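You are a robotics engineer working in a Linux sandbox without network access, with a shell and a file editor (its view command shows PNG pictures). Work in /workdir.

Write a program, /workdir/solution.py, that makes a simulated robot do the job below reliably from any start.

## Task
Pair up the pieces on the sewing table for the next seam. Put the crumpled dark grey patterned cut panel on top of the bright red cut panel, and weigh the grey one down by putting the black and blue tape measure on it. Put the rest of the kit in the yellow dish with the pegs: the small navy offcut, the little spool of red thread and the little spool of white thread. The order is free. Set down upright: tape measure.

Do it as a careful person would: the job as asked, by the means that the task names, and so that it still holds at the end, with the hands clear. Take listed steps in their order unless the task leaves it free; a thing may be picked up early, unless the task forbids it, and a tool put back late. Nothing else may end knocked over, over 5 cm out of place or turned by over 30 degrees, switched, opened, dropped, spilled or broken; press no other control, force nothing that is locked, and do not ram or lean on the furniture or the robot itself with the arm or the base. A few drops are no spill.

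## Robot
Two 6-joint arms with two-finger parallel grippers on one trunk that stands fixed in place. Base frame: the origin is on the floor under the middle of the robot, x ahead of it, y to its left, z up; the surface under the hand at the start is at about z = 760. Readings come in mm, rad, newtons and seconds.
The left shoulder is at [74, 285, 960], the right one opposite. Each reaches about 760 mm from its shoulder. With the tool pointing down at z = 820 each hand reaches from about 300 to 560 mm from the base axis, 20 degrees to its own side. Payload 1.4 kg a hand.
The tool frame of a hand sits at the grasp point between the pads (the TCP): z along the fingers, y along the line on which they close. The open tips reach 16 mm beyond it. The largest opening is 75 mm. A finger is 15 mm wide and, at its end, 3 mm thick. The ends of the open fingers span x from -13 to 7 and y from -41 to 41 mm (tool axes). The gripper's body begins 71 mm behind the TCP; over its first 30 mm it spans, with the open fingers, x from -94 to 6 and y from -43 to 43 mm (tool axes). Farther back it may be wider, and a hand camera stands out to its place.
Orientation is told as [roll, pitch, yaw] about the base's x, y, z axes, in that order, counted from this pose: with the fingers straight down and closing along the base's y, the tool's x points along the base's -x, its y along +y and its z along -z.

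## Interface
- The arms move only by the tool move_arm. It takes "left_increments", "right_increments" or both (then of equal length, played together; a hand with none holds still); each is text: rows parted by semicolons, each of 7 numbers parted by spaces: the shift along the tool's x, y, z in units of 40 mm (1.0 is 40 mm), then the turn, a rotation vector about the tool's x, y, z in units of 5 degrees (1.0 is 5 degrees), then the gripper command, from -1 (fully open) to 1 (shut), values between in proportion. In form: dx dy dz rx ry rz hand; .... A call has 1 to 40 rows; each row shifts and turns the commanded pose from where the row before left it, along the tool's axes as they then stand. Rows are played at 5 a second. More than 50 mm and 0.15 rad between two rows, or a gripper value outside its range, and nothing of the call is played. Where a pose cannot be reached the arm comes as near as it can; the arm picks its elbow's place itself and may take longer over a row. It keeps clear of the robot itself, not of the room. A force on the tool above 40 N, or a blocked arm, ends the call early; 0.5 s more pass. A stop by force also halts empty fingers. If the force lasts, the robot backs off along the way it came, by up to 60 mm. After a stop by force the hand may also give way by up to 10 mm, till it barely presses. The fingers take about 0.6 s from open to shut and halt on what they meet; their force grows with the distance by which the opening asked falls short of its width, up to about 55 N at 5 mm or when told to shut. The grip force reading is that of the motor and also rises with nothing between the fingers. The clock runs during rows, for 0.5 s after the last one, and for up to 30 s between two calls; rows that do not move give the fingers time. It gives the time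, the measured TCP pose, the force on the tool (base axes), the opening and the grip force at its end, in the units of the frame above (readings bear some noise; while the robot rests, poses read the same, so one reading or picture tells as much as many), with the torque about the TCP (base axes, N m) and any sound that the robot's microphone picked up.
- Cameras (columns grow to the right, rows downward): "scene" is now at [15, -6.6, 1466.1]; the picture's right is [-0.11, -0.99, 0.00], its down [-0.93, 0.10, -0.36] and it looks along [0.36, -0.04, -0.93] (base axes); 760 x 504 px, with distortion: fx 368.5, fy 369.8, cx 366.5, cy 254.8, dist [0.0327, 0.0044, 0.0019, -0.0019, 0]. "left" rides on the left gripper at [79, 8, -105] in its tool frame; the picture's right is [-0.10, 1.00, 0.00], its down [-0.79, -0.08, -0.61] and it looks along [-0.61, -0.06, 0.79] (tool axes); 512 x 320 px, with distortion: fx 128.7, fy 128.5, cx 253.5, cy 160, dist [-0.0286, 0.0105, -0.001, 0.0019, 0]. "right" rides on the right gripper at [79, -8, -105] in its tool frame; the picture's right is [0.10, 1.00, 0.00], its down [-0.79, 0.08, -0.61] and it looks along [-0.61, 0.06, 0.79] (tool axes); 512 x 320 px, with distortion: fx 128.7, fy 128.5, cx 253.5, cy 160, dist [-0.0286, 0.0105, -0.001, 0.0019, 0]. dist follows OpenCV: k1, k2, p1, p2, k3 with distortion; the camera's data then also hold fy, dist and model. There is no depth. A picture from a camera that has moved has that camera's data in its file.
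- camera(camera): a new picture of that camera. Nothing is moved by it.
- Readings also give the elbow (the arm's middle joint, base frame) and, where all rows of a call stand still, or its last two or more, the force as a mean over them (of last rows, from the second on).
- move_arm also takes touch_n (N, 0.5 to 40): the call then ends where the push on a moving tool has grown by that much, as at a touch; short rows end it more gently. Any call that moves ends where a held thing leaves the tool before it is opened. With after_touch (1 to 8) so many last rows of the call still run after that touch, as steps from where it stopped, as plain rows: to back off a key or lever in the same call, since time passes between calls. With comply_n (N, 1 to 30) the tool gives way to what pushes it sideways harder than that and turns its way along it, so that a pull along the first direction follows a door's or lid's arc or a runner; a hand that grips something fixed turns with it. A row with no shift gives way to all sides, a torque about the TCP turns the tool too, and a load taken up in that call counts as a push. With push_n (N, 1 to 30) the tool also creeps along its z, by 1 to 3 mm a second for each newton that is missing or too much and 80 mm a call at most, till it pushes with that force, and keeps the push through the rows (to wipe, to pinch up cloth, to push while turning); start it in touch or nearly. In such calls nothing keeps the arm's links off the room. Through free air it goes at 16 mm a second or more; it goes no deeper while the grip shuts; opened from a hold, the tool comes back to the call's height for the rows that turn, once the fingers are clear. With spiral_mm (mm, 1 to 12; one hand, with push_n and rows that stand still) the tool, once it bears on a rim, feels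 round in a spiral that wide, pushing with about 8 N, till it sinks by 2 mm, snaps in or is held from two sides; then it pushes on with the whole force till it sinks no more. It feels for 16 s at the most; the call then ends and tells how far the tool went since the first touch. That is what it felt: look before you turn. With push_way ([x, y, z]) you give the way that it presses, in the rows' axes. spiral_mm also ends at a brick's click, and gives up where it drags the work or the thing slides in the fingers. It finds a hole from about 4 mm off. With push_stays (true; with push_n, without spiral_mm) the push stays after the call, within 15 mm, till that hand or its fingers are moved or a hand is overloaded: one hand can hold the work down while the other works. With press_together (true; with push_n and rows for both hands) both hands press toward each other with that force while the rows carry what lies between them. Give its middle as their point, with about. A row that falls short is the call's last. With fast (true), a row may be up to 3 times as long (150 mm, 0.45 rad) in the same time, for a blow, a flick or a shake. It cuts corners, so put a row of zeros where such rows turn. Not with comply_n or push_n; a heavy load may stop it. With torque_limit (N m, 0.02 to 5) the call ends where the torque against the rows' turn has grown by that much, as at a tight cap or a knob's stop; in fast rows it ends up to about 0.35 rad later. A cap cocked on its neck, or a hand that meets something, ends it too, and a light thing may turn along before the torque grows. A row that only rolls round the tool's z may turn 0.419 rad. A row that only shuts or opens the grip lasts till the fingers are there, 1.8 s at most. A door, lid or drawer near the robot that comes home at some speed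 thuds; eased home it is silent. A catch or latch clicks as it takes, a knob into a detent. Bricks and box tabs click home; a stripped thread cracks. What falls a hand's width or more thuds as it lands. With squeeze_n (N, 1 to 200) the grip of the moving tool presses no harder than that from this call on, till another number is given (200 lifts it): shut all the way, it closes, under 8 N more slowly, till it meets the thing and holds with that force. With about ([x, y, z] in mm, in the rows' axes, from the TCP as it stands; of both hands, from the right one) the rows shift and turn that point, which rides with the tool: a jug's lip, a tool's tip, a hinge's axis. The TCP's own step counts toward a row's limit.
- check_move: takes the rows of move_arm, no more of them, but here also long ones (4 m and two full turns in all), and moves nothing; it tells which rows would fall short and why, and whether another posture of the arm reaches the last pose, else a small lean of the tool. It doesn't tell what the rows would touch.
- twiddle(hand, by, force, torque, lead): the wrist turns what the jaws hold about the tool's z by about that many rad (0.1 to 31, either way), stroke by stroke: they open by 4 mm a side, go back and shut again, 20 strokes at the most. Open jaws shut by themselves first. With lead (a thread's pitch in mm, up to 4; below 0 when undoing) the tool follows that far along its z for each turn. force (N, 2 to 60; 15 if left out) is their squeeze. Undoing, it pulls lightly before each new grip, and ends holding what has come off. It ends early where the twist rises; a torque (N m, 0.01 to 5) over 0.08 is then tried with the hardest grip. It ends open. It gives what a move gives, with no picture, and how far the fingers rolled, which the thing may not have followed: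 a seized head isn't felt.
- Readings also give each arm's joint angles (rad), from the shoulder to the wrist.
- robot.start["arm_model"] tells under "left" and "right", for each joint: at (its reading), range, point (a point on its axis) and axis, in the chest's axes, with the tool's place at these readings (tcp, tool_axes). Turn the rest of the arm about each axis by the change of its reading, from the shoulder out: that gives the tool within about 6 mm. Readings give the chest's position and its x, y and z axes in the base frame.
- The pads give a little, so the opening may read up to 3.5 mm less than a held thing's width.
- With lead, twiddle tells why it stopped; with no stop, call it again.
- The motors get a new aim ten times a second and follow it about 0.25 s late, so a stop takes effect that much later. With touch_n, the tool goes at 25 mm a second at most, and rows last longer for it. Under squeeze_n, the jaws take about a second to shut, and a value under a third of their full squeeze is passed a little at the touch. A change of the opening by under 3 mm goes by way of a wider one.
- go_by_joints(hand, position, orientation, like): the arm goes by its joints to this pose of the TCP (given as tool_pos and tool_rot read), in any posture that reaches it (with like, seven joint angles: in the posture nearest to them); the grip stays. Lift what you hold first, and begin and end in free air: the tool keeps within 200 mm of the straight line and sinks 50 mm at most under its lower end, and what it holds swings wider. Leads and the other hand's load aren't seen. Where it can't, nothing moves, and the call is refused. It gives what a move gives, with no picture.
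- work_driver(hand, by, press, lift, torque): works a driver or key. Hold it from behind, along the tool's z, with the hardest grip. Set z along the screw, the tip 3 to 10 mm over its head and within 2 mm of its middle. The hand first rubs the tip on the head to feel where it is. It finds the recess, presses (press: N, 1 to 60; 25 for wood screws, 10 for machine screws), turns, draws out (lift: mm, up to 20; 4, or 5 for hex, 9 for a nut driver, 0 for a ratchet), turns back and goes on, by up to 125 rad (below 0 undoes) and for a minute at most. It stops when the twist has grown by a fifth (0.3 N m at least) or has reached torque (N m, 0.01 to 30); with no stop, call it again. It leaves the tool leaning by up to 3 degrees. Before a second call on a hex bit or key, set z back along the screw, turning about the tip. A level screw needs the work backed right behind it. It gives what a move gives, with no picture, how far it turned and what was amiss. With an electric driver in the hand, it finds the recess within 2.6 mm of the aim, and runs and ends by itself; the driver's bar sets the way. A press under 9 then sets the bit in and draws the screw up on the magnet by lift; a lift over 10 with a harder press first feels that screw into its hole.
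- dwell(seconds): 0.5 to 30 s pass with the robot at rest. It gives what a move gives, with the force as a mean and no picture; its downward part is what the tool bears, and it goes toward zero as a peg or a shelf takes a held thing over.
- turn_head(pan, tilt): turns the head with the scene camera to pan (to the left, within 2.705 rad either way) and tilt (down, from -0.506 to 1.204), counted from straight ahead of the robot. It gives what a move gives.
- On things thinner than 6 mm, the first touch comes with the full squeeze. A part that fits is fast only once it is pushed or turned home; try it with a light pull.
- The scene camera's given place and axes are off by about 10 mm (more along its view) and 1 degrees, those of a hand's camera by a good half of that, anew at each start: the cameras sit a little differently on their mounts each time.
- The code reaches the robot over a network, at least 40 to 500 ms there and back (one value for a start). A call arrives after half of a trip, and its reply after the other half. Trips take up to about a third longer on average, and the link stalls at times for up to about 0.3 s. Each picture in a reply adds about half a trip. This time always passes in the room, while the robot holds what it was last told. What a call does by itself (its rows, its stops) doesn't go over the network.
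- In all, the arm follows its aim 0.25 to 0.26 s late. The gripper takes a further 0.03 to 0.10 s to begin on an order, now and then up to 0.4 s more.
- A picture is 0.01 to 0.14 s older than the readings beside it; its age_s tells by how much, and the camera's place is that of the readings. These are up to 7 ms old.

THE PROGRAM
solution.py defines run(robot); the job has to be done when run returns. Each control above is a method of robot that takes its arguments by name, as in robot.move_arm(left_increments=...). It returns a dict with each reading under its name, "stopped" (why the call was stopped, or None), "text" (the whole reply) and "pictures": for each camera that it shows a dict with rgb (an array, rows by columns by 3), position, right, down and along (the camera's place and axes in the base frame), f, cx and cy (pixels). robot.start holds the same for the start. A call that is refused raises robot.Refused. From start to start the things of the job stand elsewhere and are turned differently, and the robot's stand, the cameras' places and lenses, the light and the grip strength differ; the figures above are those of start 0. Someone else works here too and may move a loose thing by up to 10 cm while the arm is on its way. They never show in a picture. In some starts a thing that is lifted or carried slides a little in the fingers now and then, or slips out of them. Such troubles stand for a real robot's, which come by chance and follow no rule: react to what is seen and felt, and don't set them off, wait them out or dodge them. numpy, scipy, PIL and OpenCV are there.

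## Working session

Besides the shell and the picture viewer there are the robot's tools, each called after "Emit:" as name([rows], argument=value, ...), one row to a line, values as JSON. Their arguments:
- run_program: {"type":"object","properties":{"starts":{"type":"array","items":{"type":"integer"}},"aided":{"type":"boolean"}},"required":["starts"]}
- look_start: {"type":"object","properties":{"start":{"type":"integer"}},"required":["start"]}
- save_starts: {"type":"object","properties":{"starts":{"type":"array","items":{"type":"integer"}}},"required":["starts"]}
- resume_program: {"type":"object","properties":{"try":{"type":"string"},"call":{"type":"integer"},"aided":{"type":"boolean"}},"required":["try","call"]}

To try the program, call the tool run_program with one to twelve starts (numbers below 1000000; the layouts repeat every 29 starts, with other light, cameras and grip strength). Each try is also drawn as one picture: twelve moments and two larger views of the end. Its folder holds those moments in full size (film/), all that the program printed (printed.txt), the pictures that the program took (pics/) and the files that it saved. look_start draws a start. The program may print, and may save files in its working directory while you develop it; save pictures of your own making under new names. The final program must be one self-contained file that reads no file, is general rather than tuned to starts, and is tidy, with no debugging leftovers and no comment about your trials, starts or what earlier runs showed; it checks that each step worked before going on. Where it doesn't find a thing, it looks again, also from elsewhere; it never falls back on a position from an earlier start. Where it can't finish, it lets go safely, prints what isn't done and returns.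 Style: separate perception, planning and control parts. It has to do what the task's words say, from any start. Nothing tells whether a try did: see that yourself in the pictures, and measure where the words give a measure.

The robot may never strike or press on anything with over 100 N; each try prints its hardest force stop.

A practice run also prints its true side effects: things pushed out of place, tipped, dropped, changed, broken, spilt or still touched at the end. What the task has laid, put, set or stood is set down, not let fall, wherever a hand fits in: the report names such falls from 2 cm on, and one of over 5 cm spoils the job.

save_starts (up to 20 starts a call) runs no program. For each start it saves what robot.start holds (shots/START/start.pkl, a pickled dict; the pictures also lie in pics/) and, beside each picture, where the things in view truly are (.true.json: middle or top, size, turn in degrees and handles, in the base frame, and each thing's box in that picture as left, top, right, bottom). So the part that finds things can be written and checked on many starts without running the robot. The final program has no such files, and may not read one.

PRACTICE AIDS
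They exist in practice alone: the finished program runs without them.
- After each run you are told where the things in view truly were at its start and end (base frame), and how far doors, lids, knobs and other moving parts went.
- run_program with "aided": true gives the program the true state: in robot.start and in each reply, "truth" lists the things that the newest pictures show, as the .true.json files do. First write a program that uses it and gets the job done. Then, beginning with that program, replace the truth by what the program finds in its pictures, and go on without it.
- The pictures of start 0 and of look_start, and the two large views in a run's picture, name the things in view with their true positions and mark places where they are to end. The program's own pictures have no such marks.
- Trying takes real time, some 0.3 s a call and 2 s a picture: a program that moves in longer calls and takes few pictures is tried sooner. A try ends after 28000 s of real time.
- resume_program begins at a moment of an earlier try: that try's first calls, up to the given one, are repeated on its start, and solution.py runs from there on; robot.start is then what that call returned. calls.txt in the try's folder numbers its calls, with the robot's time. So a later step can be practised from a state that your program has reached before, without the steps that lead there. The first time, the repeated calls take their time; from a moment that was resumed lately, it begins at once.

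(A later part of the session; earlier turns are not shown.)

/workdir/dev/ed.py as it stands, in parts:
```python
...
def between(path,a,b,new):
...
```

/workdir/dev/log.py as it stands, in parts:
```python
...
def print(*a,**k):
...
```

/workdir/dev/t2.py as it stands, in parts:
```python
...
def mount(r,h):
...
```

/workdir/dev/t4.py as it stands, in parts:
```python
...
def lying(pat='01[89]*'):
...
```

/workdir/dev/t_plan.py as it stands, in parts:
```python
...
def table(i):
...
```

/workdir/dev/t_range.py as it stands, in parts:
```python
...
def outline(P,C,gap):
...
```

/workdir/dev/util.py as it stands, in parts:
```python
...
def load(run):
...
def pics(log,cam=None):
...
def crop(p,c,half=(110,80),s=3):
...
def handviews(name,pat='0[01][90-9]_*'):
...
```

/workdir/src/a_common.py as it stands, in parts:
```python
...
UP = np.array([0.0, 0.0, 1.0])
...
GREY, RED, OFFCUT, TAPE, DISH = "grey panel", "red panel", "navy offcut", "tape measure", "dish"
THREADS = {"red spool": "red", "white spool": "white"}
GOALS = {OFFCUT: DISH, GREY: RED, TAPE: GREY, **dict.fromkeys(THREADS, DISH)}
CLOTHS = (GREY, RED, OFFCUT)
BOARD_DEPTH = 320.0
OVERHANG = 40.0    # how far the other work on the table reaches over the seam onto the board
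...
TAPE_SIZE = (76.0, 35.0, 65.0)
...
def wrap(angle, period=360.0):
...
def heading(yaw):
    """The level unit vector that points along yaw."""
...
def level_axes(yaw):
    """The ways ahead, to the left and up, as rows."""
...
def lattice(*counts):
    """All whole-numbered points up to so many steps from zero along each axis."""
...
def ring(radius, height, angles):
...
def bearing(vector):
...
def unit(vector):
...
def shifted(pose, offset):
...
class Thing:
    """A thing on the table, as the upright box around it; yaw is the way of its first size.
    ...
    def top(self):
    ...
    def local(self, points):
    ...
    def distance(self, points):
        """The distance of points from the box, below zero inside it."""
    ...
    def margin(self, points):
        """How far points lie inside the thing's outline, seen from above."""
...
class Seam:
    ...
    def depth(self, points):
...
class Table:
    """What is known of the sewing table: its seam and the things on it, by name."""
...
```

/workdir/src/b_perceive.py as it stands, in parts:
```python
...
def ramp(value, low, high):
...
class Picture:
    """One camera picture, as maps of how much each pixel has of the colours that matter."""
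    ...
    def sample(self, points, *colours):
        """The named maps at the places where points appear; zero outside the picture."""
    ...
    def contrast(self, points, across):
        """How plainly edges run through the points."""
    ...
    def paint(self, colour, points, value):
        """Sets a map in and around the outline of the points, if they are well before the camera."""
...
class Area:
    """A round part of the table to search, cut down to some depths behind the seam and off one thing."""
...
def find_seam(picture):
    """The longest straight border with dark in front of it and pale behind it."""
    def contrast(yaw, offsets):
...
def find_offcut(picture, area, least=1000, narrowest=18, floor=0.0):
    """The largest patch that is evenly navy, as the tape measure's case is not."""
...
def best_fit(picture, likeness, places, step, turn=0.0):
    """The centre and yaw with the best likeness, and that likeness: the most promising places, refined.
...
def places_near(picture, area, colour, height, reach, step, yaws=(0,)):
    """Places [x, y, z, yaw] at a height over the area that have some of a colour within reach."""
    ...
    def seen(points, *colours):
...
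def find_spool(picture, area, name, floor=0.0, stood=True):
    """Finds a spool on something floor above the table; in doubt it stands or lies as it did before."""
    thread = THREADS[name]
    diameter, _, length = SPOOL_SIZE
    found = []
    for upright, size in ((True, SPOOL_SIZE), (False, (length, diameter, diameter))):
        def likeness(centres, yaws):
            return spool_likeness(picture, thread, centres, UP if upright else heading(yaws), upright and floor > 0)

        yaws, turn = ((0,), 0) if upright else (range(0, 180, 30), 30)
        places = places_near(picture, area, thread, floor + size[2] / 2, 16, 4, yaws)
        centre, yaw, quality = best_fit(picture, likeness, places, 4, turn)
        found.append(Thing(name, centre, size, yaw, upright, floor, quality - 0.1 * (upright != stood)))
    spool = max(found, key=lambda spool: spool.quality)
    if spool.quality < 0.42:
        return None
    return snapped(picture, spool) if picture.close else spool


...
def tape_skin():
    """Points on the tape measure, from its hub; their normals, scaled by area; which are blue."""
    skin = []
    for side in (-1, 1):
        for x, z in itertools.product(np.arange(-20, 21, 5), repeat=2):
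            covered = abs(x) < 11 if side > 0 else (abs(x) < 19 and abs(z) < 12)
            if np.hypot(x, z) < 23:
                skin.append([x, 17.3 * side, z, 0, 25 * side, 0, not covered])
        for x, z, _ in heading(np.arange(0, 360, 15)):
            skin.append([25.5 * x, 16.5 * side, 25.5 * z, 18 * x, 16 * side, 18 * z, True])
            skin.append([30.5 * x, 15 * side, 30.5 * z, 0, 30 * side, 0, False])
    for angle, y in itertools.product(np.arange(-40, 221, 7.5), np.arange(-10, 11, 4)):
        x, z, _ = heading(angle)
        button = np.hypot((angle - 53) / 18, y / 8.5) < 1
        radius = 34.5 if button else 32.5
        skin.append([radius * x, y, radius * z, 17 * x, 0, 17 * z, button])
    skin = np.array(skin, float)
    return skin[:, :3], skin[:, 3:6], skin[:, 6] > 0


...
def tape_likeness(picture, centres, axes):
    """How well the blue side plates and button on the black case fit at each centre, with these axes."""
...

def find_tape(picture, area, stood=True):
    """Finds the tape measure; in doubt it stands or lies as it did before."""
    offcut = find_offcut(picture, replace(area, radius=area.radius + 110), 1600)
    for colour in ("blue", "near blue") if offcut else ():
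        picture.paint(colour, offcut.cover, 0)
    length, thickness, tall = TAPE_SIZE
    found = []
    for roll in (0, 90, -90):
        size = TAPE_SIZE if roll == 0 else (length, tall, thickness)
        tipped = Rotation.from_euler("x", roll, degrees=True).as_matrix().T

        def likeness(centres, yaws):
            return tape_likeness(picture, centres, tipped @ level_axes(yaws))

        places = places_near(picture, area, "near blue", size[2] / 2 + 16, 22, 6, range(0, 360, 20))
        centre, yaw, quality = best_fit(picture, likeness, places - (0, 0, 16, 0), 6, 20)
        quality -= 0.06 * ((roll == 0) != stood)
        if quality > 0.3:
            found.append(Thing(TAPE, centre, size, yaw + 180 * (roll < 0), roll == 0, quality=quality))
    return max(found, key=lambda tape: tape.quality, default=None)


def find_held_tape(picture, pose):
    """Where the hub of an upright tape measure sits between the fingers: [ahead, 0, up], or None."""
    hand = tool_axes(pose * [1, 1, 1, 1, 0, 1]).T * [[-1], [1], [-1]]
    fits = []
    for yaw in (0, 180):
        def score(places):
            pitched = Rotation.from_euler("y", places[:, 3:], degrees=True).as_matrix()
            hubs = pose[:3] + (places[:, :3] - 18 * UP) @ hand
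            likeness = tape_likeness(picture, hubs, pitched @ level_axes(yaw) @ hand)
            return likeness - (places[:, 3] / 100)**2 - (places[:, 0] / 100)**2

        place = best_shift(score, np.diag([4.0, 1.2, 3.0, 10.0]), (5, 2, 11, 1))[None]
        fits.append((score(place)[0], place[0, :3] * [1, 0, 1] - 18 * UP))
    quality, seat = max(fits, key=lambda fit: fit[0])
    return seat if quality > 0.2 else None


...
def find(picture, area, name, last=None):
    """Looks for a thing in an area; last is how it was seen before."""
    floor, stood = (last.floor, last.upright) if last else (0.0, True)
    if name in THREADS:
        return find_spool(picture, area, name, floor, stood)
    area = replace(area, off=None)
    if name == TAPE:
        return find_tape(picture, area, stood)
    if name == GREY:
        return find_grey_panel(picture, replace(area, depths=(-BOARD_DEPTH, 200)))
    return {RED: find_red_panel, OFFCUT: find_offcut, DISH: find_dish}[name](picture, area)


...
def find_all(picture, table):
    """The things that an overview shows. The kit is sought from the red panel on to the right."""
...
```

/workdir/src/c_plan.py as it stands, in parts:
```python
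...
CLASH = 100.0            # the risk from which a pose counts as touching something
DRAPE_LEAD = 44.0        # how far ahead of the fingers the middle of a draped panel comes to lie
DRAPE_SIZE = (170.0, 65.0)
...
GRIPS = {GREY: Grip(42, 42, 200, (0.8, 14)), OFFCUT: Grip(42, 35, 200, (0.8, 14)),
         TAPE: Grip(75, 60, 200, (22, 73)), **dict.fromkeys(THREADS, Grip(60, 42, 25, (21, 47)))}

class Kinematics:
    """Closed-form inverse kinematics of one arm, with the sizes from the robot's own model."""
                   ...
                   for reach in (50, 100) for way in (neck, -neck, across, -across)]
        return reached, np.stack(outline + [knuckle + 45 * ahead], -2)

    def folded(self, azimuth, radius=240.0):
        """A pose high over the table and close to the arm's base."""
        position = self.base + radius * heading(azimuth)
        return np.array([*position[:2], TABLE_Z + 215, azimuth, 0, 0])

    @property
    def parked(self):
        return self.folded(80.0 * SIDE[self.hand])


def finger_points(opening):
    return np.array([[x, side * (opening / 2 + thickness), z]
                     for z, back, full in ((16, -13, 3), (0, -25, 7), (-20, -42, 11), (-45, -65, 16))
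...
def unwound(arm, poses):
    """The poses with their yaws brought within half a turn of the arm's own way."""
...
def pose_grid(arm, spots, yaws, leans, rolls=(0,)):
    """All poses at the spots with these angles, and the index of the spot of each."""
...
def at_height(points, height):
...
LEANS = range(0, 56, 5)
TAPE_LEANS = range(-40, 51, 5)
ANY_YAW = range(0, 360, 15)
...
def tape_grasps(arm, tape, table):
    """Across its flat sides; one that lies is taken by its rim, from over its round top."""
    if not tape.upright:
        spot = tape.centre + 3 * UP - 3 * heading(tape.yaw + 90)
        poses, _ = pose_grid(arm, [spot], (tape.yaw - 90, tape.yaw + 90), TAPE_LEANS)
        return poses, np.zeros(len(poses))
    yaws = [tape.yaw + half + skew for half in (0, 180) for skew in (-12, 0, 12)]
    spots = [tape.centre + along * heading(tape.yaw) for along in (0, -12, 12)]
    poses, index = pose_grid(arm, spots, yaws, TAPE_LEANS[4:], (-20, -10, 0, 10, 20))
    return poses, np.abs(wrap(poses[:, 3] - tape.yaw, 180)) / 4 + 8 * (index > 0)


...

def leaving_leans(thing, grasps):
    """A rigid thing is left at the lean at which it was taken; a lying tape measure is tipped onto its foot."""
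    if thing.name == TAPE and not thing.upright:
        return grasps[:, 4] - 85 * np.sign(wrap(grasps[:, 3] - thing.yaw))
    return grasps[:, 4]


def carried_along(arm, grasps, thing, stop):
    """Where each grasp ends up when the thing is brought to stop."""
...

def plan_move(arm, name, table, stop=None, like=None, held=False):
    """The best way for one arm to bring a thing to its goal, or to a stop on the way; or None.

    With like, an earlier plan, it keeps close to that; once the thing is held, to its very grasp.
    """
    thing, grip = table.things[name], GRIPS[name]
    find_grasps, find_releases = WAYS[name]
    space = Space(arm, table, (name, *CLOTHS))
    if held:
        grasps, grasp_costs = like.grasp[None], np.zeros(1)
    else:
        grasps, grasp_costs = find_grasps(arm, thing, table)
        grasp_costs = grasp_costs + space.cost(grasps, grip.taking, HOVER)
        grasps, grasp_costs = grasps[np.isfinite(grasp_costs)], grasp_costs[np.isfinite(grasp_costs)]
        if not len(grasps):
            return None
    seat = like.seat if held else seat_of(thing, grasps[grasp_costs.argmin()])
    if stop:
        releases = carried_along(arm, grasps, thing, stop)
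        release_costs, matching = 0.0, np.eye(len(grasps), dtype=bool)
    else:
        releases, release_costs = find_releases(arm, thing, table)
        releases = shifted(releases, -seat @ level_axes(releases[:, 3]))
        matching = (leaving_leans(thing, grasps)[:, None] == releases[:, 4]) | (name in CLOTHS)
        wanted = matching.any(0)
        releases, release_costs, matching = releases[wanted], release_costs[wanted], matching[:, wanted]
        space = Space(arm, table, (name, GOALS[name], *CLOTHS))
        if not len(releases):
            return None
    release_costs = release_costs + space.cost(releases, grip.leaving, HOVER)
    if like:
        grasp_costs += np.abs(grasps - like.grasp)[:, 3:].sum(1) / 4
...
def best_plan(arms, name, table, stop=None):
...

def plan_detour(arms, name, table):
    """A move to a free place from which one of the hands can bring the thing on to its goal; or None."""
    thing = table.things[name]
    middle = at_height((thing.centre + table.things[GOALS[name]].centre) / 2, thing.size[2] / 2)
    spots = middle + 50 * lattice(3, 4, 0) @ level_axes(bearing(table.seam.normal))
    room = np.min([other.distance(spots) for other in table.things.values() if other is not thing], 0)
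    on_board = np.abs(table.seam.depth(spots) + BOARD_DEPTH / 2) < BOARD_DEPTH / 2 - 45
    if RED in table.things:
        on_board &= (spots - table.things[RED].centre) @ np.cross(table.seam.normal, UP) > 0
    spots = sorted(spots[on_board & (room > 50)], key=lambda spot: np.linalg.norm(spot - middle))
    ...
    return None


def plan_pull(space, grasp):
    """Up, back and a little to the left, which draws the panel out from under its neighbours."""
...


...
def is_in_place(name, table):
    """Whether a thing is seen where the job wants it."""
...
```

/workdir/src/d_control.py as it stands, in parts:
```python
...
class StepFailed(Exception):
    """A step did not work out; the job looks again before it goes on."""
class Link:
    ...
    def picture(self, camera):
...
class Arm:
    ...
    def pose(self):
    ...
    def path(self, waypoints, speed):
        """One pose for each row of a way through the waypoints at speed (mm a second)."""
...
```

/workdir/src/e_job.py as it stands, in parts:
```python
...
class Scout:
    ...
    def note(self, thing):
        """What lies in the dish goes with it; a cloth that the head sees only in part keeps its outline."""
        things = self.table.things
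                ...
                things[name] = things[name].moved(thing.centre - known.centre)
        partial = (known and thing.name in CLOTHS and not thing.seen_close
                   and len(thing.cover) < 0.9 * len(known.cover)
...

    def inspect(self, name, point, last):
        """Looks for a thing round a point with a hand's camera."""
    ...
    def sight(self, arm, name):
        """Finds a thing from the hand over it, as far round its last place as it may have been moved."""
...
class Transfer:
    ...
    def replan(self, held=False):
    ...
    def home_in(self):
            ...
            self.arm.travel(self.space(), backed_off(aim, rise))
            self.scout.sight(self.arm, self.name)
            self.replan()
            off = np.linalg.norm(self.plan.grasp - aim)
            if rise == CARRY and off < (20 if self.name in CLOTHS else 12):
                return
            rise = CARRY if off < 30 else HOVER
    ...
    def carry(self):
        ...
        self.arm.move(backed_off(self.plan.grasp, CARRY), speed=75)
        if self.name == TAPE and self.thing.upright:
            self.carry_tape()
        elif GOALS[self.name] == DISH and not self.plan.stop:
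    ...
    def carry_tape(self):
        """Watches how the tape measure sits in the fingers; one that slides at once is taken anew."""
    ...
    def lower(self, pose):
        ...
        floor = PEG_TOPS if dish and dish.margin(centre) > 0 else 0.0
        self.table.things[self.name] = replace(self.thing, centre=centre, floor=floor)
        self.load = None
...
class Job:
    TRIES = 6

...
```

View /workdir/view/a.png

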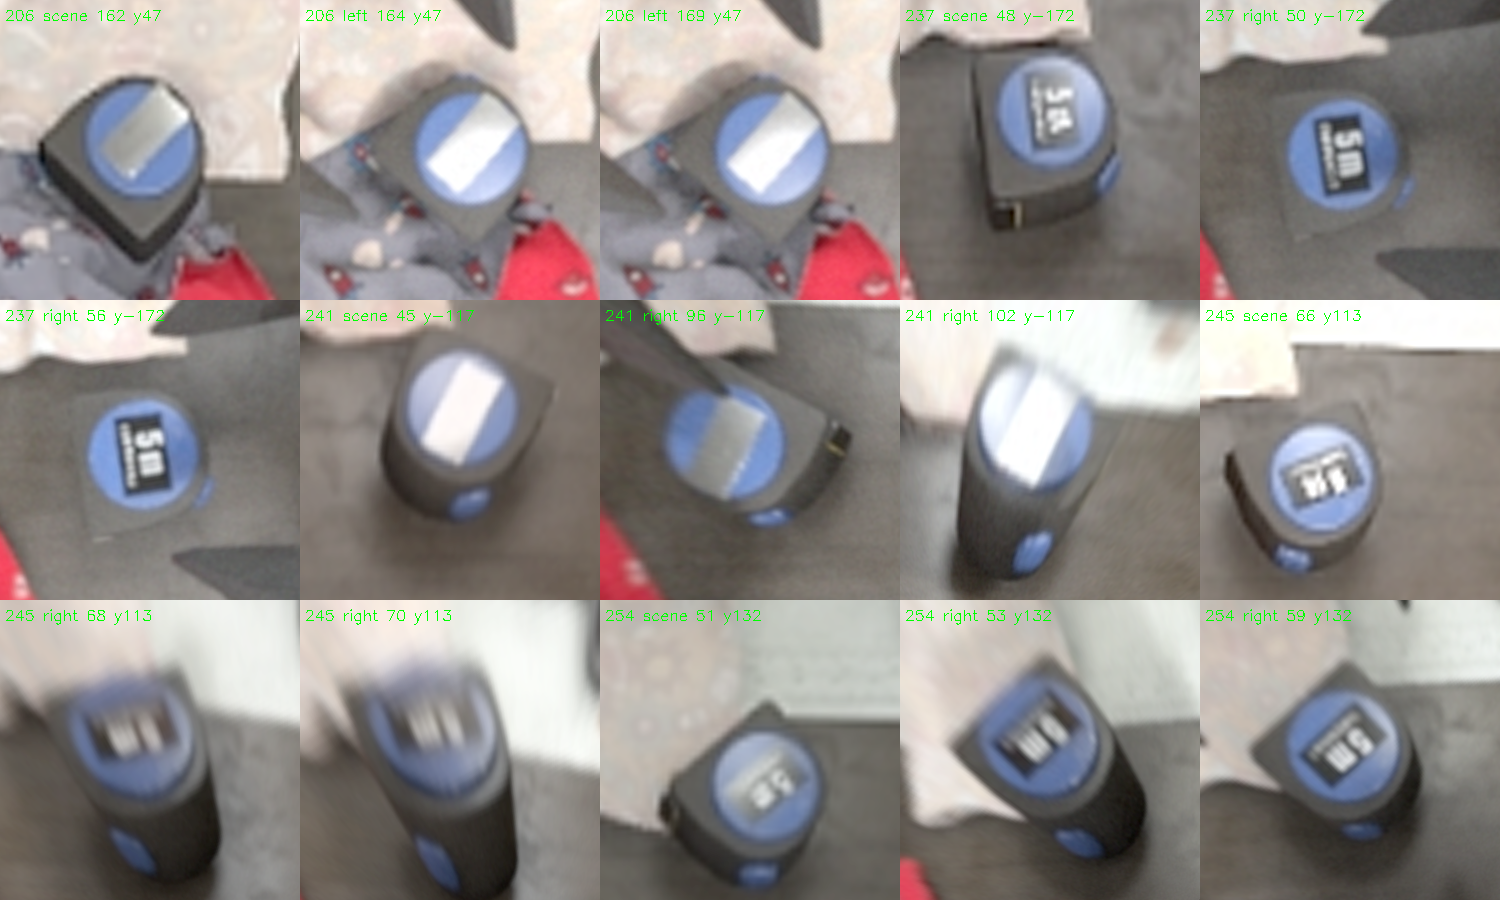

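```bash
cd /workdir && OMP_NUM_THREADS=1 python -m dev.rep '019_start245' '.' 66 83 | grep -v SURVEY| cut -c1-130;  OMP_NUM_THREADS=1 python -m dev.rep '019_start254' '.' 57 82 | grep -v SURVEY| cut -c1-130; OMP_NUM_THREADS=1 python -m dev.rep '019_start241' '.' 45 58 | grep -v SURVEY| cut -c1-130; python - <<'E'
import pickle
s=pickle.load(open('/workdir/runs/019_start245/log.pkl','rb'))[0][2]
print(s['arm_model']['right']['range'])
E
```

```text
== runs/019_start245
66 TRUE tape m [416, -111, 776] tilt 90 yaw 113.0
66 STEP tape measure Plan r [ 412 -117 780 17 45 0] [310 82 800 -45 -40 0] c14
67 r [ 379 -126 860 16 45 0 ] [ 2 -0 3 ] [3 0 1 ] 75.0
68 SIGHT tape measure [ 414 -106 780] y284 q0.60 LYING
69 r [ 391 -112 833 14 45 0 ] [-2 -3 -1] [-3 -4 1] 75.0
70 SIGHT tape measure [ 414 -106 779] y284 q0.49 LYING
71 r [ 393 -111 827 13 45 0 ] [-1 -1 -0] [-3 -3 -0] 75.0
72 r [ 397 -110 817 13 45 0 ] [-2 -2 -0] [-1 -0 1] 75.0
73 r [ 399 -108 818 13 45 0 ] [-1 -2 0] [-3 -2 0] 75.0
74 r [ 411 -107 782 13 45 0 ] [-2 -2 0] [-3 -1 3] 75.0
75 r [ 413 -104 782 13 45 0 ] [-2 -2 0] [-3 -2 3] 75.0
75 SEAT [ 3 0 -3]
76 r [ 413 -104 782 13 45 0 ] [-2 -2 1 ] [-3 -2 1] 73.0
77 r [ 413 -104 782 13 45 0 ] [-0 -1 0] [-1 -0 1] 75.0
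78 r [ 381 -112 862 13 45 0 ] [ 2 -1 -1 ] [ 3 1 -2 ] 75.0
78 TEXT >> Looking again: the tape measure is not between the fingers
79 r [ 101 -536 975 -80 0 0 ] [0 1 0] [-1 2 -3] 75.0
80 STEP tape measure Plan l [ 412 -111 780 -162 -35 0] [310 88 800 -60 50 0] c13
81 l [101 536 985 80 0 0 ] [-0 -0 -1] [-0 -2 -2] 75.0
82 l [101 536 985 80 0 0 ] [-0 -0 -1] [ 0 -1 -1] 75.0
82 TEXT >> Looking again: the left arm has no free way
83 l [101 536 975 80 0 0 ] [-0 0 2] [-0 3 3] 75.0
== runs/019_start254
57 STEP tape measure Plan r [ 450 -111 780 35 15 0] [ 416 -101 780 -10 15 0] c1 STOP
58 r [ 441 -116 860 34 15 0 ] [ 0 -3 2] [-7 -4 -0] 75.1
59 SIGHT tape measure [ 446 -106 780] y307 q0.68 LYING
60 r [ 438 -112 833 36 15 0 ] [3 0 5] [ 1 -0 2 ] 75.1
61 SIGHT tape measure [ 445 -109 782] y308 q0.70 LYING
62 r [ 438 -114 830 37 15 0 ] [2 0 4] [1 1 1] 75.1
63 r [ 439 -113 820 37 15 0 ] [4 1 5] [0 0 2] 75.1
64 r [ 436 -114 815 37 15 0 ] [3 0 4] [-0 0 0] 75.1
65 r [ 443 -110 785 37 15 0 ] [0 1 5] [-0 -0 1] 75.1
66 r [ 442 -112 780 37 15 0 ] [2 2 6] [1 0 3] 75.1
67 r [ 440 -112 779 37 15 0 ] [2 1 5] [0 0 1] 75.1
67 SEAT [ 3 -0 -2 ]
68 r [ 440 -112 779 37 15 0 ] [2 2 5] [-4 -1 1] 71.6
69 r [ 438 -114 835 37 15 0 ] [ -8 -1 -14] [-1 -1 -7] 71.6
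70 r [ 411 -100 812 -10 15 0 ] [ -5 -2 -11] [ 0 -0 -4] 71.6
71 r [ 415 -101 810 -10 15 0 ] [-7 -2 -8] [-2 -1 -2] 71.6
72 r [422 -99 810 -10 15 0 ] [-4 -0 -4] [-5 -3 -0] 71.6
73 r [422 -99 804 -10 15 0 ] [-6 -0 -3] [-2 -1 -0] 71.6
74 r [422 -99 798 -10 15 0 ] [-4 0 -1] [-3 -2 0] 71.6
75 r [422 -99 792 -10 15 0 ] [-3 0 0] [-0 0 -0] 71.6
76 r [422 -99 786 -10 15 0 ] [-3 0 -0] [0 0 0] 71.6
77 r [422 -99 780 -10 15 0 ] [-2 1 4] [0 0 1] 71.6
78 r [422 -99 774 -10 15 0 ] [-0 2 9] [-1 -0 3] 71.6
79 r [422 -99 774 -10 15 0 ] [1 3 8] [-0 -0 3] 75.1
80 r [411 -97 854 -10 15 0 ] [-1 -1 -7] [-0 -1 -2] 75.1
81 r [ 101 -536 975 -80 0 0 ] [0 1 0] [-0 5 -3] 75.1
82 TRUE tape m [425, -102, 777] tilt 92 yaw 84.0
82 TEXT >> Not done: the navy offcut is not in the dish.
82 TEXT >> Not done: the tape measure is not on the grey panel.
82 TEXT >> Not done: the red spool is not in the dish.
82 TEXT >> Not done: the white spool is not in the dish.
82 TEXT >> real 302
== runs/019_start241
45 TRUE tape m [516, -203, 776] tilt 90 yaw -117.0
45 STEP grey panel Plan r [529 -46 776 -0 25 0] [387 -42 795 30 15 0] c36
46 r [511 -45 856 -0 25 0 ] [-0 -1 3] [-10 -7 -0] 41.9
47 SIGHT grey panel [506 3 788] y138 q1.00 162x110
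48 r [514 -57 826 0 25 0 ] [3 2 9] [4 3 2] 41.9
49 SIGHT grey panel [507 2 788 ] y136 q1.00 160x117
50 r [517 -47 821 0 25 0 ] [ 0 -3 1] [-6 -5 -0] 41.9
51 r [527 -47 786 0 25 0 ] [-1 -1 3] [-6 -3 1] 41.9
52 r [529 -47 782 0 25 0 ] [-1 -0 3] [-4 -3 0] 41.9
53 r [529 -47 777 0 25 0 ] [0 0 5] [-2 -1 1] 41.9
54 r [529 -47 772 0 25 0 ] [ 2 1 10] [-2 -1 2] 41.9
55 r [529 -47 764 0 25 0 ] [ 6 3 17] [-1 -0 4] 41.9
55 SEAT [0 0 0]
56 r [529 -47 764 0 25 0 ] [ 9 5 17 ] [-3 -2 2] 0.0
57 r [504 -47 875 0 25 0 ] [-0 -2 -9] [-1 -1 -3] 0.0
58 r [504 -47 875 0 25 0 ] [-0 -1 -7] [ 1 0 -2] 41.9
58 TEXT >> Looking again: the grey panel is not between the fingers
[[-2.58309, 3.01942], [-1.53589, 2.05949], [0.0, 0.0], [0.03491, 3.05433], [-1.53589, 1.53589], [0.03491, 3.10669], [-2.05949, 2.05949]]
```

```bash
cd /workdir && cat > dev/t7.py <<'E'
# tape detection over logged pictures: lying ones in detail, upright ones in sum
from dev.t2 import *
from dev.t4 import lying
from multiprocessing import Pool
FOOT={'206':47,'237':188,'241':243,'245':293,'254':312}
def job(a):
    r,i,c,p,x,o=a;P=S.Picture(p) if c=='scene' else pic(r,c,p,o)
    f=S.find_tape(P,S.Area(np.array(x['centre'])+[7,5,0],90))
    return r,i,c,x,f
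if __name__=='__main__':
    cv2.setNumThreads(1)
    J=[a for a in lying() if not(a[0][-3:]=='206' and a[1]>170)]
    if 'all' in sys.argv:
        for r in sorted(glob.glob('runs/01[1279]*')):
            L=load(r);V=pics(L,['scene'])
            for i,c,p,t,o in (V[0],V[-1]):
                x=tru(t,'tape measure')
                if x and x[0]['tilt']<20: J.append((r[5:],i,c,p,x[0],o))
        for r,i,c,p,t,o in handviews('tape measure','01[1279]*'):
            x=tru(t,'tape measure')
            if x and x[0]['tilt']<20 and o[c+'_gripper_width']>74: J.append((r,i,c,p,x[0],o))
    for a in J:
        if a[2]!='scene': mount(a[0],a[2])
    U={'scene':[],'hand':[]}
    for r,i,c,x,f in Pool(2).imap(job,J):
        if x['tilt']>60: print(r[-3:],i,c[0],f and '%s y%.0f q%.2f%s'%((f.centre-x['centre'])[:2].round(),S.wrap(f.yaw-FOOT[r[-3:]]+48*(x['yaw']==84)),f.quality,'U' if f.upright else ''),end=' | ')
        elif not f or not f.upright or abs(S.wrap(f.yaw-x['yaw'],180))>15: print('\nBAD',r,i,c,f and (f.upright,round(S.wrap(f.yaw-x['yaw'],180)),round(f.quality,2)),end='')
        else: U['scene' if c=='scene' else 'hand'].append([np.linalg.norm((f.centre-x['centre'])[:2]),abs(S.wrap(f.yaw-x['yaw'],180)),100*f.quality])
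    for k,v in U.items():
        if v: print('\n',k,len(v),np.mean(v,0),np.max(v,0),np.min(v,0))
E
OMP_NUM_THREADS=1 python -m dev.t7 all
```

```text
206 162 s [4. 7.] y89 q0.51 | 206 164 l [ 0. -8.] y-85 q0.46 | 206 167 s [4. 7.] y89 q0.51 | 206 169 l [ 0. -8.] y-83 q0.47 | 237 48 s [18. -1.] y177 q0.45 | 237 50 r [-2.  4.] y172 q0.68 | 237 54 s [18. -1.] y177 q0.45 | 237 56 r [-2.  3.] y177 q0.66 | 237 60 s [18. -1.] y177 q0.45 | 241 45 s [-19. -31.] y-167 q0.34U | 241 60 s [-18. -31.] y-167 q0.35U | 241 75 s [-18. -31.] y-167 q0.34U | 241 94 s [-18. -31.] y-167 q0.34U | 241 96 r [2. 7.] y82 q0.55 | 241 100 s [-18. -31.] y-167 q0.34U | 241 102 r [-3. 10.] y75 q0.37 | 241 106 s [-18. -31.] y-167 q0.34U | 245 66 s [-14.  15.] y-8 q0.45 | 245 68 r [-2.  5.] y-11 q0.54 | 245 70 r [-2.  4.] y-9 q0.43 | 245 80 s [-14.  16.] y-5 q0.45 | 245 84 s [-14.  16.] y-5 q0.45 | 254 51 s [-19.  -7.] y-7 q0.43 | 254 53 r [1. 1.] y-4 q0.59 | 254 57 s [-19.  -7.] y-8 q0.43 | 254 59 r [-1.  1.] y-4 q0.62 | 254 61 r [-1. -1.] y-4 q0.64 | 254 82 s [-20.  -6.] y-6 q0.53 | 
BAD 012_start21 28 left None
BAD 012_start25 50 right None
 scene 43 [13.9  3.6 54.2] [34.6  8.8 65.9] [ 4.   0.4 38.4]

 hand 58 [ 5.   3.3 60.7] [18.9 14.  72.9] [ 0.5  0.2 38.8]
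```

```bash
cd /workdir && sed -i "s/'237':188/'237':8/" dev/t7.py && cat > dev/t8.py <<'E'
from dev.t7 import *
for r,i,c,p,x,o in lying():
    if r[-3:]=='206' and i>165: continue
    P=S.Picture(p) if c=='scene' else pic(r,c,p,o)
    f=S.find_tape(P,S.Area(np.array(x['centre'])+[7,5,0],90),False)
    if not f or f.upright: print(r,i,c,f and f.quality);continue
    hub=f.centre+17.3*S.UP
    li=P.sample(hub+2*S.lattice(3,3,0),'light')
    Y=FOOT[r[-3:]]-48*(x['yaw']==84)
    con=[]
    for k in range(4):
        A=S.level_axes(Y+90*k)
        e=np.array([[s,32,0,0,1,0] for s in(-30,-25,-20,20,25,30)]+[[34*q,s,0,q,0,0] for s in(18,24,30) for q in(-1,1)],float)
        con.append(max(P.contrast(hub+(e[:,:3]+d*e[:,3:])@A,1.5*e[:,3:]@A) for d in(-2,0,2)))
    print(r[-3:],i,c[0],'q%.2f std %.2f ptp %.2f'%(f.quality,li.std(),np.ptp(li)),np.array(con))
E
OMP_NUM_THREADS=1 python -m dev.t8
```

```text
206 162 s q0.57 std 0.05 ptp 0.19 [7.3 3.9 3.2 4.7]
206 164 l q0.52 std 0.02 ptp 0.10 [3.5 3.9 4.7 4.2]
237 48 s q0.51 std 0.16 ptp 0.57 [5.1 3.2 3.6 3.2]
237 50 r q0.74 std 0.22 ptp 0.84 [3.2 2.8 2.5 2.6]
237 54 s q0.51 std 0.16 ptp 0.55 [5.2 3.3 3.6 3.3]
237 56 r q0.72 std 0.27 ptp 0.94 [3.1 3.  2.5 2.4]
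237 60 s q0.51 std 0.15 ptp 0.55 [5.1 3.2 3.7 3.2]
241 45 s q0.37 std 0.00 ptp 0.03 [4.8 5.1 5.1 3.6]
241 60 s q0.37 std 0.00 ptp 0.03 [4.8 5.1 5.1 3.6]
241 75 s q0.37 std 0.00 ptp 0.03 [4.8 5.2 5.1 3.7]
241 94 s q0.37 std 0.00 ptp 0.03 [4.8 5.1 5.1 3.7]
241 96 r q0.61 std 0.06 ptp 0.22 [4.2 2.9 2.9 3.4]
241 100 s q0.37 std 0.00 ptp 0.03 [4.8 5.2 5.1 3.6]
241 102 r q0.43 std 0.00 ptp 0.03 [6.4 5.5 4.4 4.8]
241 106 s q0.37 std 0.00 ptp 0.03 [4.8 5.1 5.1 3.6]
245 66 s q0.51 std 0.14 ptp 0.53 [3.3 4.7 3.7 2.4]
245 68 r q0.60 std 0.19 ptp 0.61 [4.6 3.8 3.5 4.3]
245 70 r q0.49 std 0.12 ptp 0.44 [6.5 5.7 4.6 5.3]
245 80 s q0.51 std 0.14 ptp 0.60 [3.3 4.4 3.7 2.7]
245 84 s q0.51 std 0.14 ptp 0.59 [3.3 4.3 3.7 2.7]
254 51 s q0.49 std 0.10 ptp 0.50 [6.4 4.7 2.8 4.8]
254 53 r q0.65 std 0.26 ptp 0.86 [5.6 4.4 4.4 5. ]
254 57 s q0.49 std 0.10 ptp 0.50 [6.5 4.8 2.9 4.7]
254 59 r q0.68 std 0.24 ptp 0.84 [6.6 4.1 3.1 5.4]
254 61 r q0.70 std 0.27 ptp 1.06 [5.7 3.9 3.5 4.3]
254 82 s q0.59 std 0.20 ptp 0.70 [5.1 4.9 3.1 2.5]
```

```bash
cd /workdir && cat > /tmp/e1.py <<'E'
import sys; sys.path.insert(0,'/workdir')
from dev.ed import *
between(B,'def find_tape(','def find_held_tape','''def lying_tape_likeness(picture, centres, yaws, label_up):
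    """The printed label tells which side is up, and the button on the rim which way the top lies."""
    axes = Rotation.from_euler("x", -90 if label_up else 90, degrees=True).as_matrix().T @ level_axes(yaws)
    face = centres[:, None] + 2 * lattice(3, 3, 0) + TAPE_SIZE[1] / 2 * UP
    printed = ramp(picture.sample(face, "light").std(-1), 0.05, 0.11)
    button = picture.sample(centres[:, None] + ring(34.5, 0, (42, 48, 54))[:, [0, 2, 1]] @ axes, "near blue")
    return tape_likeness(picture, centres, axes) * (0.95 + 0.15 * button.mean(-1) - 0.4 * abs(printed - label_up))


def find_tape(picture, area, stood=True):
    """Finds the tape measure; in doubt it stands or lies as it did before."""
    offcut = find_offcut(picture, replace(area, radius=area.radius + 110), 1600)
    for colour in ("blue", "near blue") if offcut else ():
        picture.paint(colour, offcut.cover, 0)
    length, thickness, tall = TAPE_SIZE
    found = []
    for upright, label_up in ((True, False), (False, False), (False, True)):
        def likeness(centres, yaws):
            if upright:
                return tape_likeness(picture, centres, level_axes(yaws))
            return lying_tape_likeness(picture, centres, yaws, label_up)

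        size = TAPE_SIZE if upright else (length, tall, thickness)
        places = places_near(picture, area, "near blue", size[2] / 2 + 16, 22, 6, range(0, 360, 20))
        centre, yaw, quality = best_fit(picture, likeness, places - (0, 0, 16, 0), 6, 20)
        quality -= 0.06 * (upright != stood)
        if quality > 0.3:
            found.append(Thing(TAPE, centre, size, yaw + 180 * label_up, upright, quality=quality))
    return max(found, key=lambda tape: tape.quality, default=None)


''')
E
python /tmp/e1.py; OMP_NUM_THREADS=1 python -m dev.t7 all
```

```text
206 162 s [5. 6.] y5 q0.50 | 206 164 l [ 2. -9.] y-179 q0.43 | 206 167 s [5. 6.] y6 q0.49 | 206 169 l [ 1. -9.] y-177 q0.44 | 237 48 s [17. -2.] y170 q0.49 | 237 50 r [-2.  3.] y-2 q0.74 | 237 54 s [17. -2.] y170 q0.48 | 237 56 r [-2.  3.] y-4 q0.74 | 237 60 s [17. -2.] y170 q0.49 | 241 45 s [18. -5.] y4 q0.35 | 241 60 s [18. -5.] y4 q0.35 | 241 75 s [18. -5.] y4 q0.35 | 241 94 s [18. -5.] y2 q0.35 | 241 96 r [1. 8.] y7 q0.57 | 241 100 s [18. -5.] y2 q0.35 | 241 102 r [-3. 10.] y4 q0.41 | 241 106 s [18. -5.] y2 q0.35 | 245 66 s [-14.  15.] y-5 q0.50 | 245 68 r [-3.  4.] y-11 q0.60 | 245 70 r [-2.  4.] y-9 q0.48 | 245 80 s [-14.  16.] y-3 q0.50 | 245 84 s [-14.  16.] y-3 q0.50 | 254 51 s [-19.  -8.] y-8 q0.47 | 254 53 r [1. 1.] y-4 q0.65 | 254 57 s [-19.  -8.] y-8 q0.47 | 254 59 r [-1.  1.] y-4 q0.69 | 254 61 r [-1. -1.] y-4 q0.71 | 254 82 s [-20.  -6.] y-2 q0.58 | 
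BAD 012_start21 28 left None
BAD 012_start25 50 right None
BAD 012_start9 29 right (False, -8, np.float64(0.77))
 scene 43 [13.9  3.6 54.2] [34.6  8.8 65.9] [ 4.   0.4 38.4]

 hand 57 [ 4.8  3.3 60.5] [15.9 14.  72.9] [ 0.5  0.2 38.8]
```

```bash
cd /workdir && cat > /tmp/e1.py <<'E'
import sys; sys.path.insert(0,'/workdir')
from dev.ed import *
between(B,'    button = picture.sample(centres','def find_tape(','''    outward = heading(np.array([42, 48, 54]))[:, [0, 2, 1]] @ axes
    shown = ramp((outward * unit(picture.position - centres[:, None])).sum(-1), -0.25, -0.1)
    button = (shown * picture.sample(centres[:, None] + 35 * outward, "near blue")).mean(-1)
    return tape_likeness(picture, centres, axes) * (0.85 + 0.15 * button - 0.4 * abs(printed - label_up))


''')
E
python /tmp/e1.py; OMP_NUM_THREADS=1 python -m dev.t7 all; sed -i 's/(angle - 53) \/ 18/(angle - 48) \/ 18/' src/b_perceive.py;  OMP_NUM_THREADS=1 python -m dev.t7 all
```

```text
206 162 s [4. 6.] y-0 q0.38 | 206 164 l [  2. -10.] y-179 q0.38 | 206 167 s [-9.  1.] y135 q0.37U | 206 169 l [ 1. -9.] y-179 q0.39 | 237 48 s [18. -1.] y-3 q0.43 | 237 50 r [-2.  3.] y-2 q0.67 | 237 54 s [17. -1.] y-3 q0.43 | 237 56 r [-2.  3.] y-4 q0.66 | 237 60 s [17. -2.] y-3 q0.43 | 241 45 s [-19. -31.] y-167 q0.34U | 241 60 s [-18. -31.] y-167 q0.35U | 241 75 s [-18. -31.] y-167 q0.34U | 241 94 s [-18. -31.] y-167 q0.34U | 241 96 r [1. 8.] y7 q0.51 | 241 100 s [-18. -31.] y-167 q0.34U | 241 102 r [-2. 10.] y4 q0.37 | 241 106 s [-18. -31.] y-167 q0.34U | 245 66 s [-14.  15.] y-7 q0.45 | 245 68 r [-2.  5.] y-11 q0.54 | 245 70 r [-2.  4.] y-9 q0.43 | 245 80 s [-14.  16.] y-3 q0.45 | 245 84 s [-14.  16.] y-3 q0.45 | 254 51 s [-19.  -8.] y-8 q0.42 | 254 53 r [1. 1.] y-4 q0.59 | 254 57 s [-19.  -8.] y-8 q0.42 | 254 59 r [-1.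  1.] y-4 q0.62 | 254 61 r [-1. -1.] y-4 q0.64 | 254 82 s [-20.  -6.] y-4 q0.52 | 
BAD 012_start21 28 left None
BAD 012_start25 50 right None
 scene 43 [13.9  3.6 54.2] [34.6  8.8 65.9] [ 4.   0.4 38.4]

 hand 58 [ 5.   3.3 60.7] [18.9 14.  72.9] [ 0.5  0.2 38.8]
206 162 s [4. 6.] y-0 q0.38 | 206 164 l [  2. -10.] y-179 q0.38 | 206 167 s [4. 6.] y-1 q0.37 | 206 169 l [ 1. -9.] y-179 q0.39 | 237 48 s [17. -2.] y-3 q0.43 | 237 50 r [-1.  3.] y2 q0.67 | 237 54 s [17. -2.] y-3 q0.43 | 237 56 r [-2.  3.] y-2 q0.66 | 237 60 s [17. -2.] y-3 q0.43 | 241 45 s [-20. -32.] y-170 q0.34U | 241 60 s [-20. -32.] y-170 q0.34U | 241 75 s [-20. -32.] y-170 q0.34U | 241 94 s [-20. -32.] y-170 q0.34U | 241 96 r [1. 8.] y4 q0.51 | 241 100 s [-20. -32.] y-170 q0.34U | 241 102 r [-3. 10.] y-1 q0.36 | 241 106 s [-20. -32.] y-170 q0.34U | 245 66 s [-14.  15.] y-1 q0.45 | 245 68 r [-3.  3.] y-9 q0.54 | 245 70 r [-1.  5.] y-8 q0.43 | 245 80 s [-14.  16.] y0 q0.45 | 245 84 s [-14.  16.] y0 q0.45 | 254 51 s [-18.  -8.] y-4 q0.42 | 254 53 r [1. 1.] y-0 q0.59 | 254 57 s [-18.  -8.] y-4 q0.42 | 254 59 r [-1.  1.] y-2 q0.61 | 254 61 r [-1. -1.] y-0 q0.64 | 254 82 s [-20.  -6.] y-2 q0.52 | 
BAD 012_start21 28 left None
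BAD 012_start25 50 right None
 scene 43 [13.6  2.4 54.3] [34.7  7.  66.7] [ 2.8  0.4 37.6]

 hand 58 [ 4.7  3.3 60.4] [18.9 14.  73.9] [ 0.5  0.2 38.1]
```

```bash
cd /workdir && cat > /tmp/e1.py <<'E'
import sys; sys.path.insert(0,'/workdir')
from dev.ed import *
sub(B,"def find_tape(picture, area, stood=True):","def find_tape(picture, area, last=None):")
sub(B,'''    length, thickness, tall = TAPE_SIZE
    found = []
''','''    length, thickness, tall = TAPE_SIZE
    stood = last is None or last.upright
    found = []
''')
sub(B,'''            return lying_tape_likeness(picture, centres, yaws, label_up)
''','''            turned = 0 if stood else np.abs(wrap(yaws - last.yaw)) > 90
            return lying_tape_likeness(picture, centres, yaws, label_up) - 0.06 * turned
''')
sub(B,"yaw + 180 * label_up, upright","yaw, upright")
sub(B,'''    axes = Rotation.from_euler("x", -90 if label_up else 90, degrees=True).as_matrix().T @ level_axes(yaws)
''','''    side = -1 if label_up else 1
    axes = np.array([[side, 0, 0], [0, 0, side], [0, -1, 0]]) @ level_axes(yaws)
''')
sub(B,'''    floor, stood = (last.floor, last.upright) if last else (0.0, True)
    if name in THREADS:
''','''    if name in THREADS:
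        floor, stood = (last.floor, last.upright) if last else (0.0, True)
''')
sub(B,"return find_tape(picture, area, stood)","return find_tape(picture, area, last)")
E
python /tmp/e1.py; cat > dev/t8.py <<'E'
from dev.t7 import *
Q=[];bf=S.best_fit
def b2(*a):
    r=bf(*a);Q.append(r[2]);return r
S.best_fit=b2;ims=[];M=[]
for r,i,c,p,t,o in handviews('tape measure','01[1279]*'):
    x=tru(t,'tape measure')
    if x and x[0]['tilt']<20 and o[c+'_gripper_width']>74:
        Q.clear();f=job((r,i,c,p,x[0],o))[-1];M.append(Q[0]-max(Q[1:]))
        if not f or M[-1]<0.08: print(r,i,np.round(Q,2).tolist(),pose(o,c),x[0]['centre'],x[0]['yaw']);ims.append(crop(p,x[0]['centre'],(50,50),3))
print(np.sort(M)[:12]*100);cv2.imwrite('view/a.png',np.hstack(ims[:6]))
E
rm -f view/a.png; OMP_NUM_THREADS=1 python -m dev.t7 | cut -c1-600;OMP_NUM_THREADS=1 python -m dev.t8
```

```text
206 162 s [4. 6.] y-0 q0.38 | 206 164 l [  2. -10.] y-179 q0.38 | 206 167 s [4. 6.] y-1 q0.37 | 206 169 l [ 1. -9.] y-179 q0.39 | 237 48 s [17. -2.] y-3 q0.43 | 237 50 r [-1.  3.] y2 q0.67 | 237 54 s [17. -2.] y-3 q0.43 | 237 56 r [-2.  3.] y-2 q0.66 | 237 60 s [17. -2.] y-3 q0.43 | 241 45 s [-20. -32.] y-170 q0.34U | 241 60 s [-20. -32.] y-170 q0.34U | 241 75 s [-20. -32.] y-170 q0.34U | 241 94 s [-20. -32.] y-170 q0.34U | 241 96 r [1. 8.] y4 q0.51 | 241 100 s [-20. -32.] y-170 q0.34U | 241 102 r [-3. 10.] y-1 q0.36 | 241 106 s [-20. -32.] y-170 q0.34U | 245 66 s [-14.  15.] y-1 q0.45 | 245 6
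012_start21 28 [0.21, 0.13, 0.1] [245.6 302.9 892.3  60.   14.7  -0.1] [435.0, 100.0, 793.0] -33.0
012_start25 50 [-inf, -inf, -inf] [309.4 182.4 896.6  59.5  29.9   0.1] [359.0, -126.0, 793.0] 64.0
[ 8.1  9.1 13.6 14.  14.7 15.1 15.6 16.9 17.2 17.2 17.7 17.9]
```

```bash
cd /workdir && cat > /tmp/e1.py <<'E'
import sys; sys.path.insert(0,'/workdir')
from dev.ed import *
sub(A,'''    @property
    def corners(self):''','''    @property
    def toppled(self):
        """Whether it lies on its side though it has to stand."""
        return self.name == TAPE and not self.upright

    @property
    def corners(self):''')
sub(C,"(22, 73)","(22, 74.5)")
sub(C,"TAPE_LEANS = range(-40, 51, 5)","TAPE_LEANS = range(-20, 51, 5)")
sub(C,"TAPE_LEANS[4:]","TAPE_LEANS")
between(C,'''    """Across its flat sides; one''','    yaws = [tape.yaw + half','''    """Across its flat sides; one that lies is taken by its rim, lengthwise a little toward its round top."""
    if tape.toppled:
        poses, _ = pose_grid(arm, [tape.centre + 3 * UP], tape.yaw + np.arange(0, 360, 90), range(-45, 51, 5))
        lengthwise = np.abs(wrap(poses[:, 3:4] - tape.yaw, 180)) / 90
        return shifted(poses, -6 * lengthwise * heading(tape.yaw + 90)), np.zeros(len(poses))
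''')
between(C,'def leaving_leans','def plan_move','''def stop_releases(arm, grasps, thing, stop):
    """Where each grasp ends up at a stop; to stand a thing up, the hand leans on toward its foot."""
    poses = grasps + np.array([0, 0, 0, stop.yaw - thing.yaw, 0, 0])
    if not (thing.toppled and stop.upright):
        poses[:, :3] = stop.centre + thing.local(grasps[:, :3]) @ level_axes(stop.yaw)
        return unwound(arm, poses), np.zeros(len(poses))
    foot_ahead = heading(grasps[:, 3]) @ heading(thing.yaw + 90)
    poses[:, :3] = stop.centre + 6 * UP
    poses[:, 4] -= RIGHTING * foot_ahead
    return unwound(arm, poses), np.where(np.abs(foot_ahead) > 0.9, 0, np.inf)


''')
sub(C,'''DRAPE_LEAD =''','''RIGHTING = 80.0          # the turn after which a toppled tape measure comes down on its foot
DRAPE_LEAD =''')
sub(C,'''        releases = carried_along(arm, grasps, thing, stop)
        release_costs, matching = 0.0, np.eye(len(grasps), dtype=bool)
''','''        releases, release_costs = stop_releases(arm, grasps, thing, stop)
        matching = np.eye(len(grasps), dtype=bool)
''')
sub(C,"(leaving_leans(thing, grasps)[:, None] == releases[:, 4])","(grasps[:, 4:5] == releases[:, 4])")
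sub(C,'''    With like, an earlier plan, it keeps close to that; once the thing is held, to its very grasp.
    """
    thing, grip = table.things[name], GRIPS[name]
''','''    A rigid thing is left at its goal at the lean at which it was taken. With like, an earlier plan,
    it keeps close to that; once the thing is held, to its very grasp.
    """
    thing, grip = table.things[name], GRIPS[name]
    if thing.toppled and not stop:
        return None
''')
between(C,'def plan_detour','def plan_pull','''def free_spots(thing, table):
    """Places on the bare board, those between a thing and its goal first."""
    middle = at_height((thing.centre + table.things[GOALS[thing.name]].centre) / 2, 0)
    spots = middle + 50 * lattice(3, 6, 0) @ level_axes(bearing(table.seam.normal))
    room = np.min([other.distance(spots) for other in table.things.values() if other is not thing], 0)
    on_board = np.abs(table.seam.depth(spots) + BOARD_DEPTH / 2) < BOARD_DEPTH / 2 - OVERHANG - 35
    if RED in table.things:
        on_board &= (spots - table.things[RED].centre) @ np.cross(table.seam.normal, UP) > 0
    return sorted(spots[on_board & (room > 50)], key=lambda spot: np.linalg.norm(spot - middle))


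def plan_detour(arms, name, table, may_turn=True):
    """A move to a free place from which one of the hands can bring the thing on to its goal; or None.

    A toppled thing is stood up there, or first turned so that it can be stood up.
    """
    thing = table.things[name]
    shapes = [thing] * may_turn + [replace(thing, size=TAPE_SIZE, upright=True)] * thing.toppled
    stops = [replace(shape, centre=at_height(spot, shape.size[2] / 2), yaw=thing.yaw + turn)
             for shape in shapes for spot in free_spots(thing, table)[:4] for turn in range(-135, 181, 45)]

    def leads_on(stop):
        later = Table(table.seam, table.things | {name: stop})
        return plan_detour(arms, name, later, False) if stop.toppled else best_plan(arms, name, later)

    plans = filter(None, (best_plan(arms, name, table, stop) for stop in stops))
    for plan in sorted(plans, key=lambda plan: plan.cost + 20 * plan.stop.toppled):
        if all(leads_on(replace(plan.stop, yaw=plan.stop.yaw + miss)) for miss in (-15, 15)):
            return plan
    return None


''')
# job
sub(E,'''        """What lies in the dish goes with it; a cloth that the head sees only in part keeps its outline."""''',
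'''        """What lies in the dish goes with it. A better view that still holds is kept."""''')
between(E,'        partial = (known and','    def inspect','''        if thing.seen_close or not (known and self.still_holds(known, thing)):
            things[thing.name] = thing

    def still_holds(self, known, seen):
        """Whether the head shows just a part of a known cloth, or the tape measure where a hand saw it."""
        if seen.name in CLOTHS:
            return len(seen.cover) < 0.9 * len(known.cover) and (known.margin(seen.cover) > -15).mean() > 0.8
        unmoved = np.linalg.norm((seen.centre - known.centre)[:2]) < (12 if seen.upright == known.upright else 55)
        return seen.name == TAPE and known.seen_close and unmoved

''')
sub(E,"replace(self.thing, centre=centre, floor=floor)","replace(self.plan.stop or self.thing, centre=centre, floor=floor,\n                                               seen_close=False)")
sub(E,'''            self.scout.sight(self.arm, self.name)
            self.replan()
''','''            self.scout.sight(self.arm, self.name)
            if self.name == TAPE and is_in_place(TAPE, self.table):
                raise StepFailed(f"from close up, the {TAPE} shows in its place")
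            self.replan()
''')
sub(E,'''        if self.name == TAPE and self.thing.upright:
            self.carry_tape()''','''        if self.name == TAPE and not self.thing.toppled:
            self.carry_tape()''')
sub(E,"TRIES = 6","TRIES = 8")
E
python /tmp/e1.py; cat > dev/t6.py <<'E'
from dev.t2 import *
from dataclasses import replace
from multiprocessing import Pool
def one(a):
    r,i=a;L=load('runs/'+r);out=[r]
    V=pics(L,['scene']);P=S.Picture(V[0][2]);T=S.Table(S.find_seam(P),{});T.things=S.find_all(P,T);T.things[S.TAPE].upright=False
    v=[v for v in V if v[0]==i][0];F=S.find_all(S.Picture(v[2]),T);F.pop(S.RED);T.things.update(F)
    K=[S.Kinematics(L[0][2],h) for h in S.SIDE];y=F[S.TAPE].yaw
    for d in (0,90,180,270):
        t0=time.time();T.things[S.TAPE].yaw=y+d;p=S.plan_detour(K,S.TAPE,T)
        out.append('%d %s %.0fs'%(S.wrap(y+d),p and '%s %s %s c%.0f %s'%(p.hand[0],p.grasp.round().astype(int),p.release.round().astype(int),p.cost,p.stop.upright),time.time()-t0))
    return '\n'.join(out)
if __name__=='__main__':
    cv2.setNumThreads(1)
    for l in Pool(2).imap(one,(('018_start206',162),('019_start237',48),('019_start241',100),('019_start245',66),('019_start254',51))): print(l)
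E
OMP_NUM_THREADS=1 python -m dev.t6
```

```text
018_start206
46 r [409  15 780  47  10   0] [ 475 -162  780    2   10    0] c1 False 13s
136 l [413  19 780  47 -30   0] [ 476 -112  798  -43   50    0] c12 True 8s
-133 r [405  19 780 137 -30   0] [ 475 -162  798    2   50    0] c8 True 7s
-43 r [405  11 780  47  40   0] [ 426 -111  798  137  -40    0] c7 True 8s
019_start237
6 r [484 -39 780 -83 -35   0] [ 469 -139  798    7   45    0] c8 True 4s
96 r [490 -33 780   7  15   0] [470 -33 780  97  15   0] c2 False 16s
-173 r [484 -33 780   7  15   0] [ 469 -139  780    7   15    0] c1 False 8s
-83 r [478 -34 780   7  40   0] [471 -39 798 142 -40   0] c8 True 5s
019_start241
-116 r [ 529 -206  780  -26   40    0] [ 525 -222  798  109  -40    0] c8 True 3s
-26 r [ 532 -214  780   64   35    0] [ 525 -222  798  109  -45    0] c10 True 3s
63 r [ 534 -208  780   64   10    0] [ 525 -272  780  -26   10    0] c2 False 29s
153 r [ 534 -208  780  -26   10    0] [ 475 -172  780   19   10    0] c1 False 8s
019_start245
-68 r [397 -98 780  22  40   0] [ 395 -149  798  112  -40    0] c7 True 6s
21 r [ 405 -102  780  112   40    0] [ 395 -149  798  112  -40    0] c10 True 7s
111 r [408 -94 780  22  10   0] [ 346 -192  780   67   10    0] c1 False 32s
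-158 r [400 -91 780 112 -30   0] [ 395 -149  798   22   50    0] c7 True 5s
019_start254
-53 r [ 423 -119  780   36   35    0] [ 394 -108  798  126  -45    0] c9 True 4s
36 r [ 428 -115  780   36   15    0] [ 392 -208  780   -9   15    0] c1 False 20s
126 r [ 432 -112  780   36   15    0] [ 395 -102  780   81   15    0] c2 False 13s
-143 r [ 424 -110  780  126  -35    0] [ 393 -158  798   -9   45    0] c8 True 4s
```

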